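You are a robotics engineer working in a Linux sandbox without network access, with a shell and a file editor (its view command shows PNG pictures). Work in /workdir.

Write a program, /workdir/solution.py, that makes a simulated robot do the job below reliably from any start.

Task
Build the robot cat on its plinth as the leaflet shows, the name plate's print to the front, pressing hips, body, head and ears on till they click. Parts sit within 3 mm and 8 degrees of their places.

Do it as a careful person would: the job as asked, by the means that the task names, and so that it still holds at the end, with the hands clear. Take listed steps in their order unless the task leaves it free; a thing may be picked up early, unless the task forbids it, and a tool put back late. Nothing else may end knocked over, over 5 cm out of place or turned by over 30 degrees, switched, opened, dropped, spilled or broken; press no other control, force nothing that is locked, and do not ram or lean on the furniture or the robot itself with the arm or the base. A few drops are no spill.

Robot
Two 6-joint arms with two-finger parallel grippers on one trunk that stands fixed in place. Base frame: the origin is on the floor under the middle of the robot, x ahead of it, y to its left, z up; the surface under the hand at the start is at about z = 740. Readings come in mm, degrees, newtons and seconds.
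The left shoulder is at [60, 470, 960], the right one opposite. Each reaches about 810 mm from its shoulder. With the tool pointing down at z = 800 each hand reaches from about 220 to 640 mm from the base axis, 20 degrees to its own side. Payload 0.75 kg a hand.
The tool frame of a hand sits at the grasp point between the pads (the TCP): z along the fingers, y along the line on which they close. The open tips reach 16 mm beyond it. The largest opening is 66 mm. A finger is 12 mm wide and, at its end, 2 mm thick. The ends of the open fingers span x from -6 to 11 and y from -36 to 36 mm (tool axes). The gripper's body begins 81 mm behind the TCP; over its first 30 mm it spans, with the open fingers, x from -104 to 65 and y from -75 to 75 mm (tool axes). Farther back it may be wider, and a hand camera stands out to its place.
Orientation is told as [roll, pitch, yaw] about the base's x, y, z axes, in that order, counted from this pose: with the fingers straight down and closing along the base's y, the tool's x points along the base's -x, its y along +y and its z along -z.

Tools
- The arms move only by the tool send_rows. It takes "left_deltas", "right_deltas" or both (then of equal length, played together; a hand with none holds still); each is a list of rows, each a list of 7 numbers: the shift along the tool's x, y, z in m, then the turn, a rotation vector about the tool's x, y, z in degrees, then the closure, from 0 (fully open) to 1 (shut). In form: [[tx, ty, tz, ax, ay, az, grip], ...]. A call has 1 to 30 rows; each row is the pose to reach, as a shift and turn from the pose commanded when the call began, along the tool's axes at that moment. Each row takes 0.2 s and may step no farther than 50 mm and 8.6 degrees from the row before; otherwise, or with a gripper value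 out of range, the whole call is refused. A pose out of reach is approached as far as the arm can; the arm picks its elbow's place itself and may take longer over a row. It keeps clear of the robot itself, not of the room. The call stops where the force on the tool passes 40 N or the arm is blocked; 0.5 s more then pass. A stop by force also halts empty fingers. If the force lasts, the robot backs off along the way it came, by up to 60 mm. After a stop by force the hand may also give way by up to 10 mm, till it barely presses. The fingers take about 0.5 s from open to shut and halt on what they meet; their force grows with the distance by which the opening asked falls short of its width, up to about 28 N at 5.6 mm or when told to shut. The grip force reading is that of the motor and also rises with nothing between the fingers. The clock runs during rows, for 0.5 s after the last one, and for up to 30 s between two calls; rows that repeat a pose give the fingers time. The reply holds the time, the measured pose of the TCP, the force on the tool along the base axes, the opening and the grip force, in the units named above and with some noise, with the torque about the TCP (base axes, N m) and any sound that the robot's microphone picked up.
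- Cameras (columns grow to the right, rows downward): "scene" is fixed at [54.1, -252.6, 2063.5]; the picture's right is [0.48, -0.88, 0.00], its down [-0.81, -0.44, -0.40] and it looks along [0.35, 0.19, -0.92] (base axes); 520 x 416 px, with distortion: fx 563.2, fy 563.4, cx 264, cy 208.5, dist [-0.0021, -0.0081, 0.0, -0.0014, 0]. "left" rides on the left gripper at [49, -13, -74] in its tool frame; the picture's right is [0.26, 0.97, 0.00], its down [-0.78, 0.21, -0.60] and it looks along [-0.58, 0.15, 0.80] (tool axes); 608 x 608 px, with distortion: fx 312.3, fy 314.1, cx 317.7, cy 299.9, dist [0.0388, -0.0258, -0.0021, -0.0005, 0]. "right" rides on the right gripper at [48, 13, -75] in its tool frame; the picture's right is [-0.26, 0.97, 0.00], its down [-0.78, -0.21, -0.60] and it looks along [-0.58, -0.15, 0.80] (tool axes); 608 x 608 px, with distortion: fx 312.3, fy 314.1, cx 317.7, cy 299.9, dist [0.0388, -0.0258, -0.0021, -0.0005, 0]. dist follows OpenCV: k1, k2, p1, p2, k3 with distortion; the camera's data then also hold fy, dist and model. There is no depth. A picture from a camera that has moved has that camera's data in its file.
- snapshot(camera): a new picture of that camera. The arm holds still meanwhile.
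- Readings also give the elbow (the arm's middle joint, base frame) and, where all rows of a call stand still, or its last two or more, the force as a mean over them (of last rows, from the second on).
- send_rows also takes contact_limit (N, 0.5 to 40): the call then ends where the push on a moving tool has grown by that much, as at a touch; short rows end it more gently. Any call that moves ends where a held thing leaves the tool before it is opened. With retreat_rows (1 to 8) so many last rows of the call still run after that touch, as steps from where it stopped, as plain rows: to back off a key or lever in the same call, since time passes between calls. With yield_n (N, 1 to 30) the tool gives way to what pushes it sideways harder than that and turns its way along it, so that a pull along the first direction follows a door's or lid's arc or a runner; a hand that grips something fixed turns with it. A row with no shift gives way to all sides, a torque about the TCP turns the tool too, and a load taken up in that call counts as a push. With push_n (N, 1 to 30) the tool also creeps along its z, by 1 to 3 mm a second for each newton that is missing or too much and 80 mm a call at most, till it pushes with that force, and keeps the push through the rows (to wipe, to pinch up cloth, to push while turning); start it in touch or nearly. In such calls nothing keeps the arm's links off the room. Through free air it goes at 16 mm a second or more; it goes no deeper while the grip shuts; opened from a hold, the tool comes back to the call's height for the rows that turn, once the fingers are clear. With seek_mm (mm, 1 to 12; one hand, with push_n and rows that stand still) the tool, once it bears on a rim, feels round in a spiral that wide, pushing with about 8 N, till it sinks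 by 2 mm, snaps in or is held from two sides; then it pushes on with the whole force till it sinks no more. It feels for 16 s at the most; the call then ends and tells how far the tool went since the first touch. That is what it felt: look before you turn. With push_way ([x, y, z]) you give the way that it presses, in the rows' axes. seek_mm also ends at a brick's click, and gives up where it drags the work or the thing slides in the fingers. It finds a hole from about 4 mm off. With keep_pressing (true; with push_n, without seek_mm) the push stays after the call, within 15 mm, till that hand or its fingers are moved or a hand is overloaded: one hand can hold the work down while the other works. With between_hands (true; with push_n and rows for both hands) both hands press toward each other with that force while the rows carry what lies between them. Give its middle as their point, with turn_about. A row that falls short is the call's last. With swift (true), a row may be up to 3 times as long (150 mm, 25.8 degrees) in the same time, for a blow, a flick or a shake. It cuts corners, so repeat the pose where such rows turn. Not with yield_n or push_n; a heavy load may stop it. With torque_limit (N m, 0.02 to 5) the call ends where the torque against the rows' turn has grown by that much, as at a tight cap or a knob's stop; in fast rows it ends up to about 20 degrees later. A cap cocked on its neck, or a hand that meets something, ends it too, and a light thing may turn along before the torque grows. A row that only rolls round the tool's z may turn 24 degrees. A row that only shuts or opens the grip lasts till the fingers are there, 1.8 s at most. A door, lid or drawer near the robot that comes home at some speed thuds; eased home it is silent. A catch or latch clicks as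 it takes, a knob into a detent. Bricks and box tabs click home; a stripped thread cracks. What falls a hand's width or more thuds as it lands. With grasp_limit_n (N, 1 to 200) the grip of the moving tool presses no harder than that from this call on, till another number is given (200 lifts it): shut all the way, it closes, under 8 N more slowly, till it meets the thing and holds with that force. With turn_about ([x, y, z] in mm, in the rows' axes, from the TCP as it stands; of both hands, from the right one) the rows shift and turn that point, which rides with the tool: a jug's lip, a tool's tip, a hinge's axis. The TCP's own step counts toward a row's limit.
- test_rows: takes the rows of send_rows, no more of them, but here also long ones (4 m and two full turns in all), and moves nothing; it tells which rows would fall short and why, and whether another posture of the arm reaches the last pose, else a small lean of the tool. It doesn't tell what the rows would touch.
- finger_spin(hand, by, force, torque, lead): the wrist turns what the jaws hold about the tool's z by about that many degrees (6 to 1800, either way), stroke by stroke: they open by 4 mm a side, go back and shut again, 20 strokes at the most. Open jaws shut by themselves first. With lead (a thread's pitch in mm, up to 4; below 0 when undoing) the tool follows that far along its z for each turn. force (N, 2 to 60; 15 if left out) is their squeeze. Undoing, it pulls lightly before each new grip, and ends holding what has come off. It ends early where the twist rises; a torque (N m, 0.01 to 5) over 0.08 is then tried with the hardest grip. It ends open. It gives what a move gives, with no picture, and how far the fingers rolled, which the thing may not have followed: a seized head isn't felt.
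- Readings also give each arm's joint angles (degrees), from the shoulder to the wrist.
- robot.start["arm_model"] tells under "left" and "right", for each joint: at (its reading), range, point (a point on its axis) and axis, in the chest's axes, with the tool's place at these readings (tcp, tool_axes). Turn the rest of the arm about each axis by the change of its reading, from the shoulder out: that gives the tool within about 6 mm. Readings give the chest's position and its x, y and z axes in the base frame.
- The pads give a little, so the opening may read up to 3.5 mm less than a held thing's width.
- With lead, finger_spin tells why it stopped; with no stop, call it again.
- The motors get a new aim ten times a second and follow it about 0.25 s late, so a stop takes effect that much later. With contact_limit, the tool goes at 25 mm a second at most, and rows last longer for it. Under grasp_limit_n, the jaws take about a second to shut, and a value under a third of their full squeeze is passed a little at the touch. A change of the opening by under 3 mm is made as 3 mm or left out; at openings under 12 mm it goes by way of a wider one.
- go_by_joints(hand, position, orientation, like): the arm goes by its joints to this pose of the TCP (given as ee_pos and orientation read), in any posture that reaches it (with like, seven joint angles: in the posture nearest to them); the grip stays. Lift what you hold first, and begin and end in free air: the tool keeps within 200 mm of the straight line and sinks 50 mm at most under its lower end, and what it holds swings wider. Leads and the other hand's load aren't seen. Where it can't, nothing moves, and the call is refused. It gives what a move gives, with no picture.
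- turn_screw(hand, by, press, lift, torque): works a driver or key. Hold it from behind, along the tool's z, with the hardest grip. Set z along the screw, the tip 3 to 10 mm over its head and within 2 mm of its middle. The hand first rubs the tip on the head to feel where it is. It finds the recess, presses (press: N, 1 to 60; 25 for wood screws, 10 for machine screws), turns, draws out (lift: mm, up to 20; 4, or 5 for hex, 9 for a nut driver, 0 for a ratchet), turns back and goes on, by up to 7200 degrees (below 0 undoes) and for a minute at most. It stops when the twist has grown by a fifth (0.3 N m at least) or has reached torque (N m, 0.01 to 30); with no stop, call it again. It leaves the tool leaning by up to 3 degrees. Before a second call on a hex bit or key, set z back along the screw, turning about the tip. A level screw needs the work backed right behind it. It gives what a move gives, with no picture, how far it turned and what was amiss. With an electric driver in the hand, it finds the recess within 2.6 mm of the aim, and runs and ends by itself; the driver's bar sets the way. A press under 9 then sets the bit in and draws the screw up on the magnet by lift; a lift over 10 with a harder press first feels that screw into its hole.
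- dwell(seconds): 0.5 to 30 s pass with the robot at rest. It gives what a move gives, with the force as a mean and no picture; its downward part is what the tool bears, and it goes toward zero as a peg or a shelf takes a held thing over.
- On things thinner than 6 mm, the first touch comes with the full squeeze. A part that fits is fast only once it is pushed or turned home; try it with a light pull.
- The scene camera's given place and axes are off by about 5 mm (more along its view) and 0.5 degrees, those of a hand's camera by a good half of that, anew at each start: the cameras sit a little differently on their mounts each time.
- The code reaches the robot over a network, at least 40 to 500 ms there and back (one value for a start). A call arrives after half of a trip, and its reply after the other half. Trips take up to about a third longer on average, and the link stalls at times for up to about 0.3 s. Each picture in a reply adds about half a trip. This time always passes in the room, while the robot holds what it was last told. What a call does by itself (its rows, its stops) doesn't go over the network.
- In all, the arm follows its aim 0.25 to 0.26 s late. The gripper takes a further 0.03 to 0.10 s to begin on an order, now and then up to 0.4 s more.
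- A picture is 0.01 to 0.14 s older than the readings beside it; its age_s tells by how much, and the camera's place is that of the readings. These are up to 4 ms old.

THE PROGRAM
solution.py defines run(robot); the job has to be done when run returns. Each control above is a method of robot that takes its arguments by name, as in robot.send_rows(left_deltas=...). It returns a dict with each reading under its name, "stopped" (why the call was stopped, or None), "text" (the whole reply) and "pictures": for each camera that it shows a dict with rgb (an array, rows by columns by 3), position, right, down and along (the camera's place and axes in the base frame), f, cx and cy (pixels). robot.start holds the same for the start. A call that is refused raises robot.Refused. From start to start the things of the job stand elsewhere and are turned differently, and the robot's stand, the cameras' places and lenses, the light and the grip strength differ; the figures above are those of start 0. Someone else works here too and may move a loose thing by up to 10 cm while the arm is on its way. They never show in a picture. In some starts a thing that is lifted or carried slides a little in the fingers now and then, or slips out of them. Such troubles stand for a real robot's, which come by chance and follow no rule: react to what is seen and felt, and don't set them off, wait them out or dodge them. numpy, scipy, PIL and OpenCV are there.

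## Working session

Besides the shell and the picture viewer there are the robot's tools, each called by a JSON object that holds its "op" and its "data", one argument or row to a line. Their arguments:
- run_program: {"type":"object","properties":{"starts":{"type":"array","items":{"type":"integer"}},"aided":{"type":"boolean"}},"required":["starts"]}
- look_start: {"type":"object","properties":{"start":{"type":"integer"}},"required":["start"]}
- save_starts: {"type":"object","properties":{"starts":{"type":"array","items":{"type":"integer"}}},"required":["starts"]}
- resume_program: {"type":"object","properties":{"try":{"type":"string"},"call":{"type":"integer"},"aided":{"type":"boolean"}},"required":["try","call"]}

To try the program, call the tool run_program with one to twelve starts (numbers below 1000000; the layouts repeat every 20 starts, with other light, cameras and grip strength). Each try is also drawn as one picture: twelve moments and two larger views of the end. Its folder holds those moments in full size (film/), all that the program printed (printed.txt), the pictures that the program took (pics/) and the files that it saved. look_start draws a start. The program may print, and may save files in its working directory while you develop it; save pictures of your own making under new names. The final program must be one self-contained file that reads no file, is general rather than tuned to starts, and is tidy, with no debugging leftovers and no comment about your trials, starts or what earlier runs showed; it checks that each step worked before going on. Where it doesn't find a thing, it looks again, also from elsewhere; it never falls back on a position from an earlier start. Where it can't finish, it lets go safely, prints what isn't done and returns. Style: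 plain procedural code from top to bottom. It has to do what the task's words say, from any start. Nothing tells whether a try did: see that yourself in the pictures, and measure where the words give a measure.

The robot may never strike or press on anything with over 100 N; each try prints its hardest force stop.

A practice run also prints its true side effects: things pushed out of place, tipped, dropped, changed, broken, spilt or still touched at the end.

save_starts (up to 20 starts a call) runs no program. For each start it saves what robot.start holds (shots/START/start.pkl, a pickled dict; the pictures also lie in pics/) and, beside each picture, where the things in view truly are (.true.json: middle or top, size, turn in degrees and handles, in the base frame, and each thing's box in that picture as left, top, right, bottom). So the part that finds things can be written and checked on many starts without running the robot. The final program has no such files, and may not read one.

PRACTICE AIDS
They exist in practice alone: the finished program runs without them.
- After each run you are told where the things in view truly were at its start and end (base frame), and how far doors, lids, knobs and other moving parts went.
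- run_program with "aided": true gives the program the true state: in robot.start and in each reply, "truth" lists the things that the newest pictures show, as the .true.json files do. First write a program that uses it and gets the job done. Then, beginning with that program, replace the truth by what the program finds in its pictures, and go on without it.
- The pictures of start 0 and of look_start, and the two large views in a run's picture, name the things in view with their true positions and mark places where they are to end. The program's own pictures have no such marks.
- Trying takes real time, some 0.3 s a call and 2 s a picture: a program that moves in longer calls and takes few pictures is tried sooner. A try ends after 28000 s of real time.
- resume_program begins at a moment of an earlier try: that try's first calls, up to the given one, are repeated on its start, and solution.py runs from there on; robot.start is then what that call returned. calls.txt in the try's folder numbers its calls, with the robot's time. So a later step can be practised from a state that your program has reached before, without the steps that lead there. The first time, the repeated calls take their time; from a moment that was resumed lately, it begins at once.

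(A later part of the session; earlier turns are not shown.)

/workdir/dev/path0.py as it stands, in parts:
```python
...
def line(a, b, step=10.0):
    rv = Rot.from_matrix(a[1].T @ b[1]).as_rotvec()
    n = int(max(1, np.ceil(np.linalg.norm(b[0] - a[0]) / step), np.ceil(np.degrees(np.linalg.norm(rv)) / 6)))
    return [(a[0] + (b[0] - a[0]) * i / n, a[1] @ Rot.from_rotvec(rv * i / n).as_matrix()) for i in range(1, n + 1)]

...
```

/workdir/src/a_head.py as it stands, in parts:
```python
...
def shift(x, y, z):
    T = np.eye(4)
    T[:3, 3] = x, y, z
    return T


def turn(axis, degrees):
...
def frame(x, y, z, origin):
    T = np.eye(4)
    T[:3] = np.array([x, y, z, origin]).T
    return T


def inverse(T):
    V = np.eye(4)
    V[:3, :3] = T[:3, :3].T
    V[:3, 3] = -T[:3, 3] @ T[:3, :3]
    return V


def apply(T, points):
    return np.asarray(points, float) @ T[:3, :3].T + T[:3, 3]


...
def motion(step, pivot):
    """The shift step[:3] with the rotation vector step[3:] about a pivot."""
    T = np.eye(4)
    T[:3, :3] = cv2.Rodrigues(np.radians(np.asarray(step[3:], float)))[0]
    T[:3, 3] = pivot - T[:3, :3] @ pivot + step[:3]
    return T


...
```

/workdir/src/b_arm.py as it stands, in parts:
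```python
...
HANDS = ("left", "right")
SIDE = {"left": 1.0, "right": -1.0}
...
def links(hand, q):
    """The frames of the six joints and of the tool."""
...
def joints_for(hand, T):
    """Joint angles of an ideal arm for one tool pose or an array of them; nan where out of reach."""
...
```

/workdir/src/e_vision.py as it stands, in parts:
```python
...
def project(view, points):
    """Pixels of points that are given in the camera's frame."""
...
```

View /workdir/view/a.png

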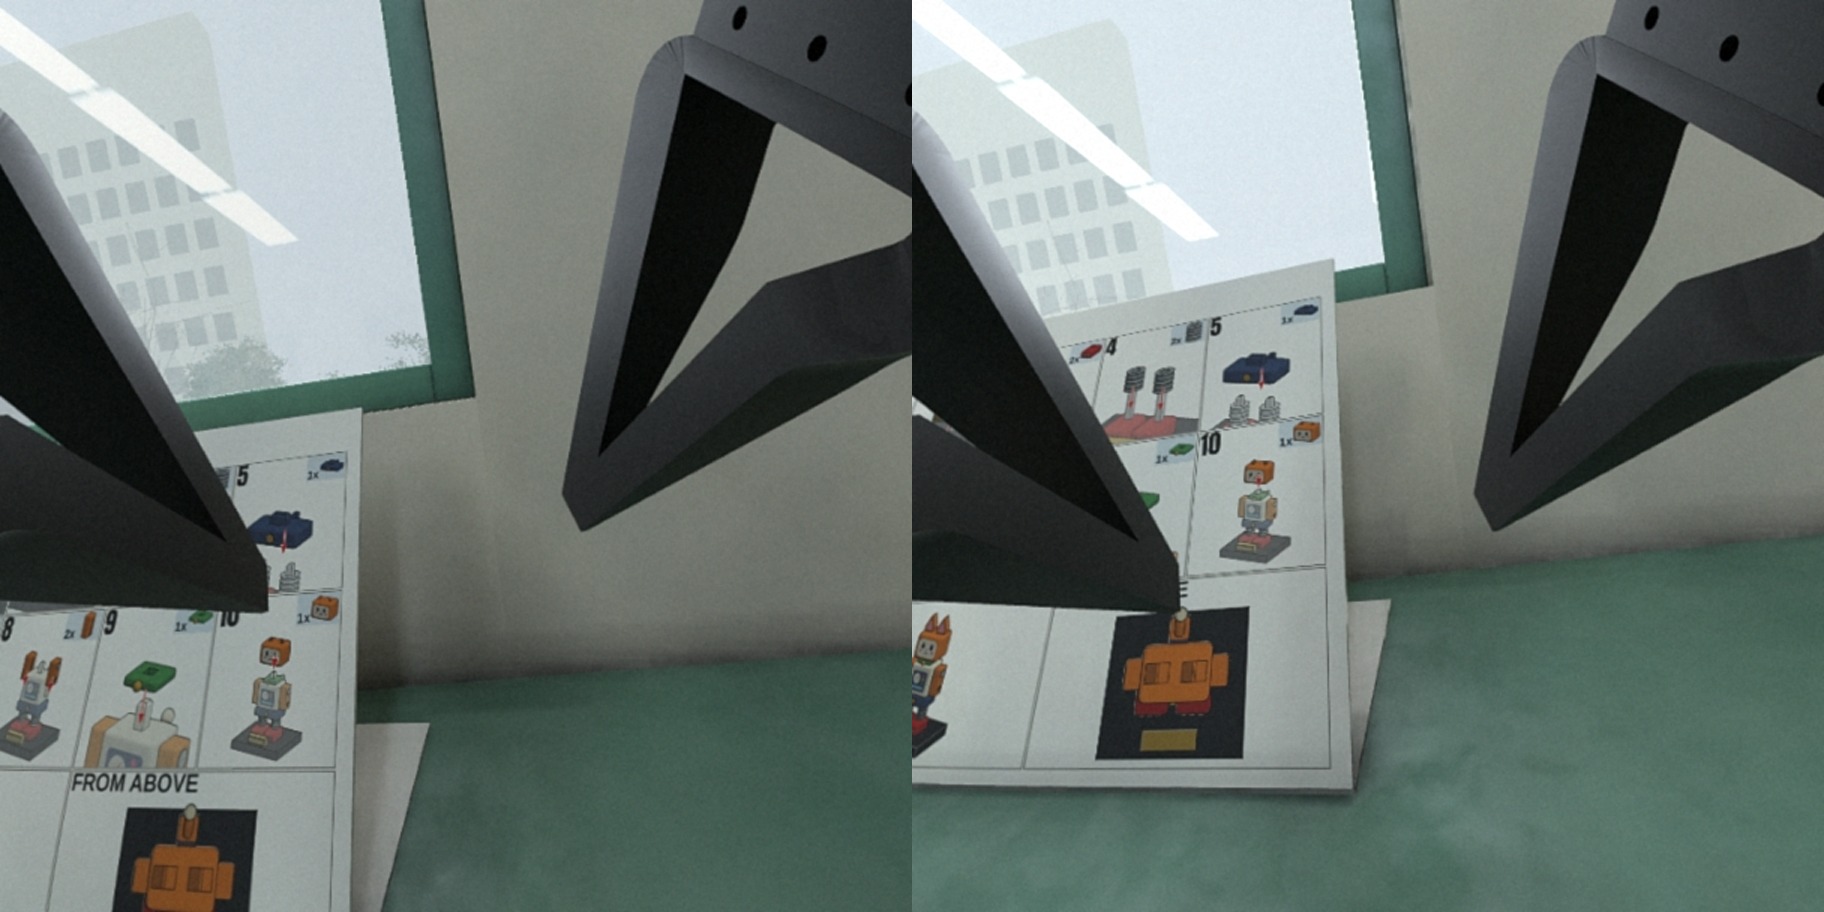

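View /workdir/view/b.png

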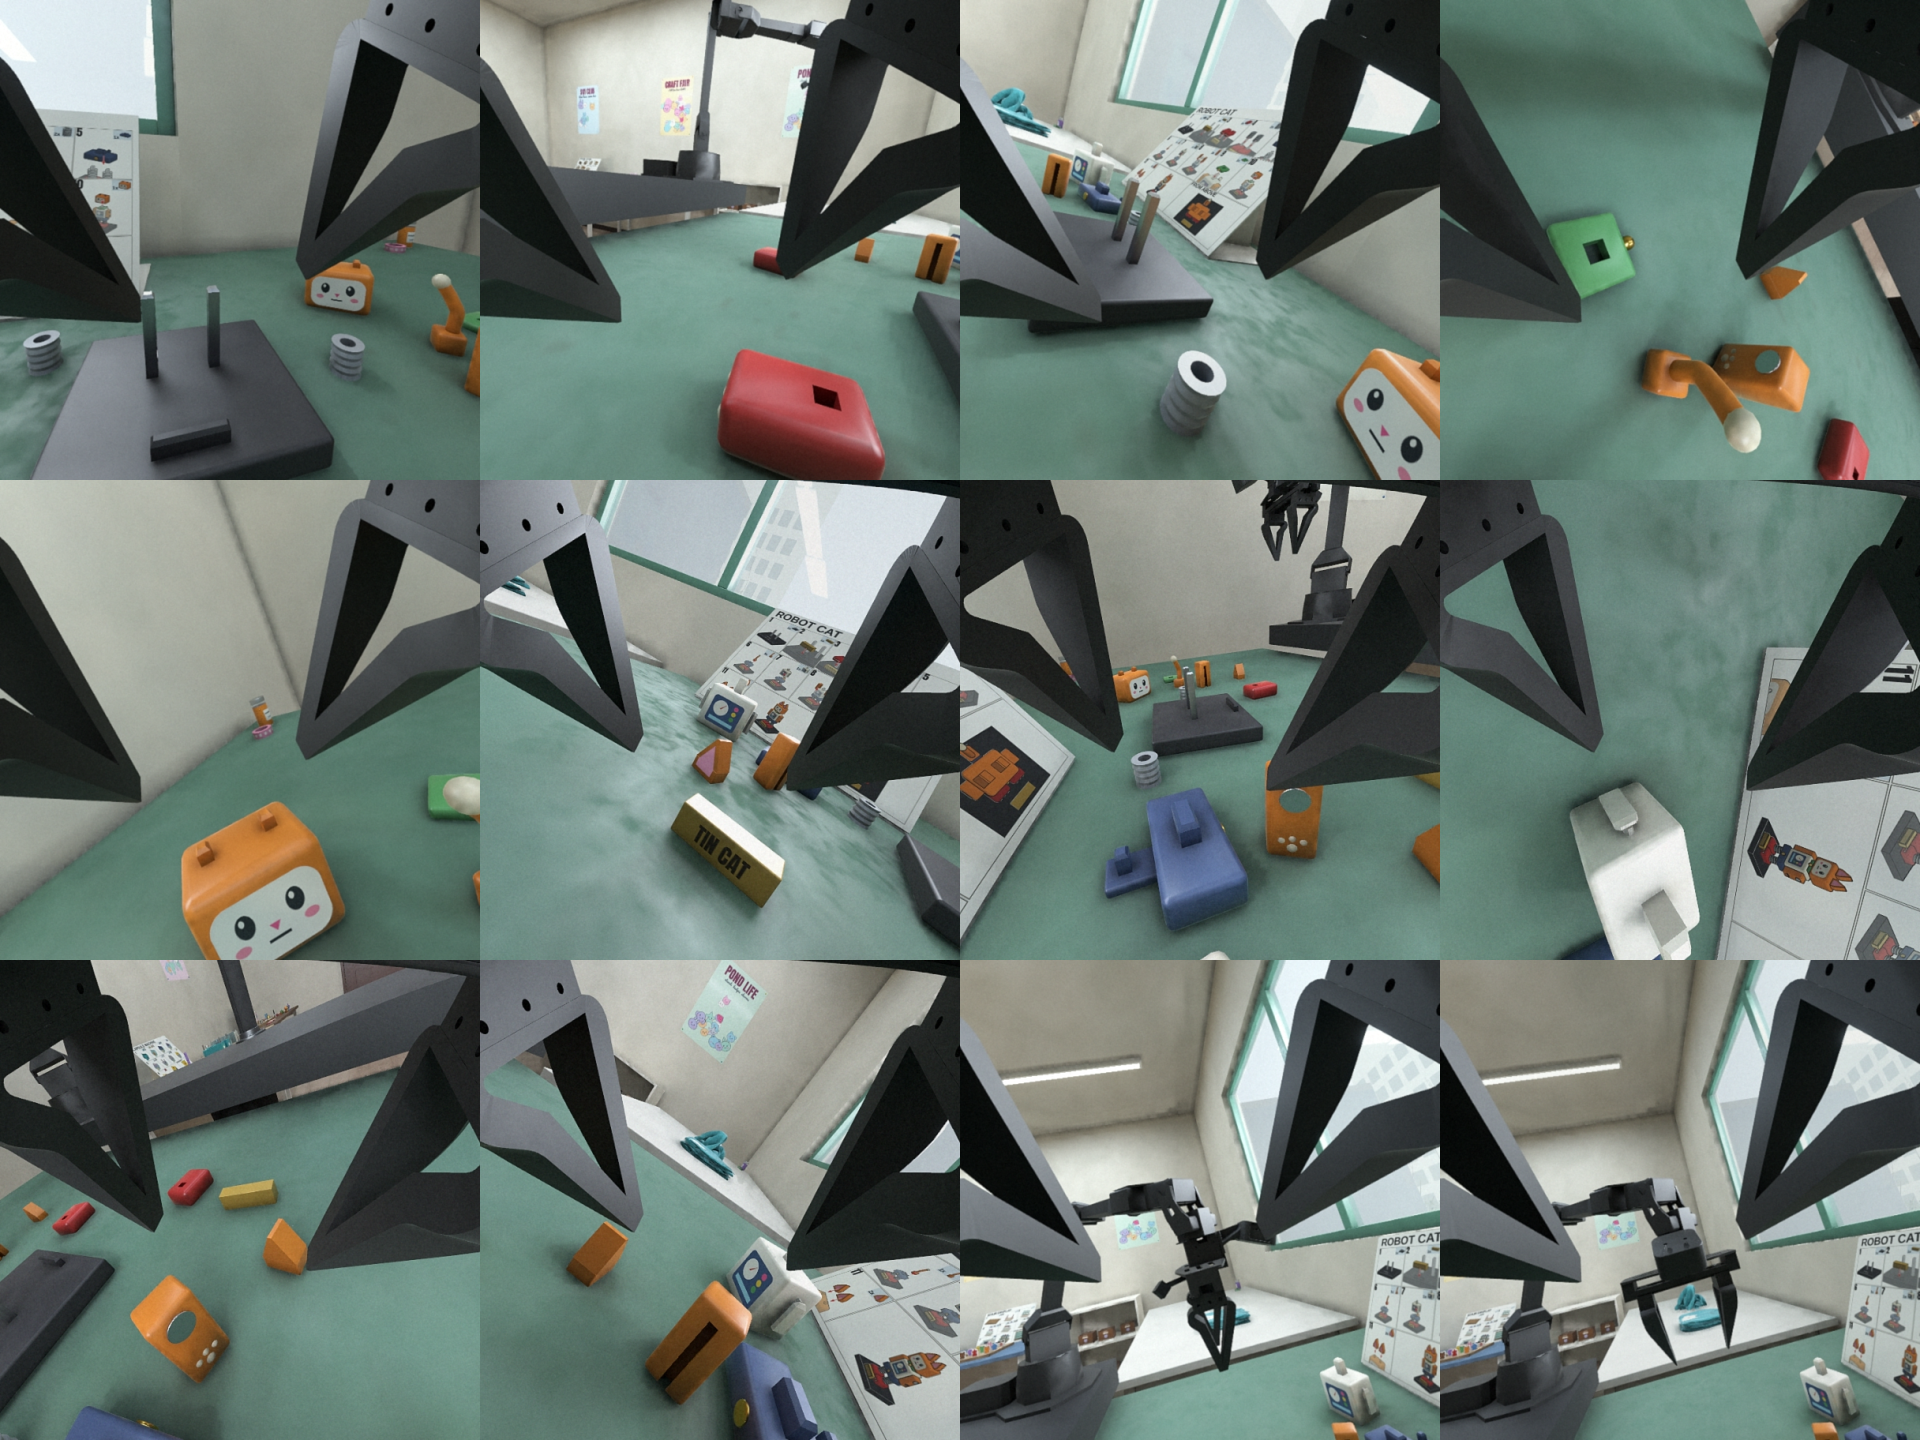

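```bash
cd /workdir && cat > dev/fric.py <<'E'
for f in('src/a_head.py','src/b_arm.py'): exec(open(f).read())
import pickle
np.set_printoptions(precision=2,suppress=True,linewidth=200)
AX=[2,1,1,2,1,2]
def grav(h,q):
    F=links(h,q);s=-SIDE[h]
    ms=[(1,0.8,apply(F[1],[20,0,200])),(2,0.75,apply(F[2],[0,0,180])),(4,0.12,apply(F[4],[0,0,45])),(5,0.62,apply(F[6],[-15,0,-100]))]
    return np.array([sum(np.cross(c-F[j][:3,3],[0,0,-9.81e-3*m])@F[j][:3,AX[j]] for k,m,c in ms if k>=j)*(s if AX[j]==2 else 1) for j in range(6)])
def tool(r,h):
    o=r[h+'_orientation'];return shift(*r[h+'_ee_pos'])@turn(2,o[2])@turn(1,o[1])@turn(0,o[0])@turn(1,180)
for run in('004_start2','005_start0','005_start6','005_start13'):
  L=pickle.load(open(f'runs/{run}/log.pkl','rb'))
  for h in HANDS:
    R=[];last=None
    for t,r,c in L:
        if t!='move': continue
        if r['stopped'] or 'out of reach' in r['text']:
            if h in (r['stopped'] or '')+' '.join(l for l in r['text'].split('\n') if 'reach' in l): break
        C=frame(*c[h][1].T,c[h][0]);q=joints_for(h,tool(r,h))
        if last is not None and np.abs(C-last[0]).max()>1e-6: R.append((C,q,q-last[1],grav(h,q)))
        last=(C,q)
    if len(R)<10: continue
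    T0=tool(L[0][1],h)
    C=np.array([r[0] for r in R]);Q,dQ,g=(np.array([r[k] for r in R]) for k in(1,2,3))
    m=(np.abs(dQ)>0.5)&(Q[:,4:5]>25)
    def res(x):
        e=Q-joints_for(h,motion(x[:6],T0[:3,3])@C)-x[6:12]*g
        return np.nan_to_num((np.abs(e)-x[12:18])*m)
    s=least_squares(lambda x:np.r_[res(x).ravel()/.15,x[:6]/[10,10,10,2,2,2],(x[6:12]-.3)/1],np.r_[np.zeros(6),0,.1,0,0,0,0,.2,1.2,.6,.3,.3,.3],loss='soft_l1')
    print(run,h,len(R),'start ori',L[0][1][h+'_orientation']);print(s.x.reshape(3,6));print(' sd',np.array([np.median(abs(res(s.x)[m[:,j],j]))*1.48 for j in range(6)]),m.sum(0))
E
python3 dev/fric.py
```

```text
004_start2 left 25 start ori [-1.3, 1.8, 0.0]
[[ 0.05 -0.14  6.16  0.59 -0.82 -0.01]
 [ 0.3   0.2   0.1   0.86  0.13  0.55]
 [ 0.13  1.27  0.38  0.15  0.23  0.29]]
 sd [0.09 0.14 0.16 0.1  0.1  0.15] [21 22 23 20 21 23]
004_start2 right 56 start ori [-0.4, 0.6, 0.1]
[[ 0.12 -0.08  4.02  0.53 -0.51 -0.1 ]
 [ 0.3   0.14  0.11  0.63  0.18  0.23]
 [ 0.14  1.22  0.44  0.18  0.27  0.27]]
 sd [0.09 0.16 0.13 0.18 0.13 0.18] [49 50 49 50 50 51]
005_start0 right 39 start ori [-0.6, 0.3, 0.0]
[[-1.95 -0.66  8.06  0.89 -0.72  0.01]
 [ 0.3   0.25  0.85  0.27  1.4   0.29]
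 [ 0.07  1.22  3.26  0.07  0.18  0.27]]
 sd [0.07 0.04 0.1  0.06 0.1  0.09] [3 6 5 4 3 5]
005_start6 right 39 start ori [-0.5, 0.4, 0.0]
[[-1.03 -0.34  9.97  1.08 -0.79 -0.16]
 [ 0.3   0.26  0.04  0.23  0.8   0.3 ]
 [ 0.17  1.14  0.22  0.16  0.16  0.2 ]]
 sd [0.03 0.08 0.08 0.07 0.07 0.04] [ 3 10  6  5  7  6]
005_start13 right 39 start ori [-0.4, 0.5, 0.1]
[[-2.29 -0.25  4.66  0.08 -0.34  0.24]
 [ 0.3   0.22 -0.07  0.26  0.17  0.29]
 [ 0.29  1.04  0.19  0.18  0.31  0.09]]
 sd [0.06 0.03 0.02 0.1  0.04 0.05] [3 4 4 7 5 7]
```

```bash
cd /workdir && df -h /workdir /tmp | cat; du -sh runs/*; head -5 runs/006_start2/calls.txt; cat runs/003_start2/pics/002_right.json; python3 - <<'E'
for f in('src/a_head.py','src/b_arm.py','src/c_solids.py','src/e_vision.py','dev/geo.py'): exec(open(f).read())
import pickle,json,glob
D=pickle.load(open('dev/cal.pkl','rb'))
def rect(tag,kind,fn,w,h,s=12):
    d=[d for d in D if d['tag']==tag][0];v=d['view']
    P=min([P for k,P in d['items'] if k==kind],key=lambda P:np.linalg.norm(P[:3,3]-v['pose'][:3,3]))
    a,b=np.meshgrid(np.arange(-w/2,w/2,1/s),np.arange(h,0,-1/s))
    px=project(v,apply(inverse(v['pose'])@P,fn(a,b))).astype(np.float32)
    im=cv2.remap(np.clip(v['image'],0,255).astype(np.uint8),px,None,cv2.INTER_CUBIC)[:,:,::-1].copy()
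    for x in range(-30,31,5): cv2.line(im,(int((x+w/2)*s),0),(int((x+w/2)*s),12 if x else 25),(255,255,0))
    for z in range(0,70,5): cv2.line(im,(0,int((h-z)*s)),(12,int((h-z)*s)),(255,255,0))
    return np.pad(im,((0,760-im.shape[0]),(0,10),(0,0)))
cv2.imwrite('view/a.png',np.hstack([rect('v left plate 0 40','plate',lambda a,b:np.stack([a,0*a-8,b],-1),56,18),rect('v left arm -90 45','arm',lambda a,b:np.stack([0*a+11,a,b],-1),28,56),rect('v left body 0 40','body',lambda a,b:np.stack([a,0*a-24,b],-1),66,62)]))
print(sorted(set(t['foot_top_z'][0] for f in glob.glob('shots/*/pics/*scene*.true.json') for t in json.load(open(f))['things'])))
E
```

```text
Filesystem      Size  Used Avail Use% Mounted on
/dev/vda        252G  1.9G   80G   3% /
/dev/vda        252G  1.9G   80G   3% /
1.4M	runs/002_start2
29M	runs/003_start2
96M	runs/004_start2
53M	runs/005_start0
53M	runs/005_start13
54M	runs/005_start6
7.7M	runs/006_start2
1 3.9 s send_rows
2 6.5 s send_rows
3 7.5 s send_rows
4 8.5 s send_rows
5 9.5 s send_rows
{"position": [304.5, -335.7, 1070.6], "right": [0.2594, 0.9657, -0.0058], "down": [0.7822, -0.2066, 0.5878], "along": [0.5665, -0.157, -0.809], "f": 312.3, "cx": 317.7, "cy": 299.9, "fy": 314.1, "dist": [0.0388, -0.0258, -0.0021, -0.0005, 0], "model": "radial", "age_s": 0.13}[740.0]
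```

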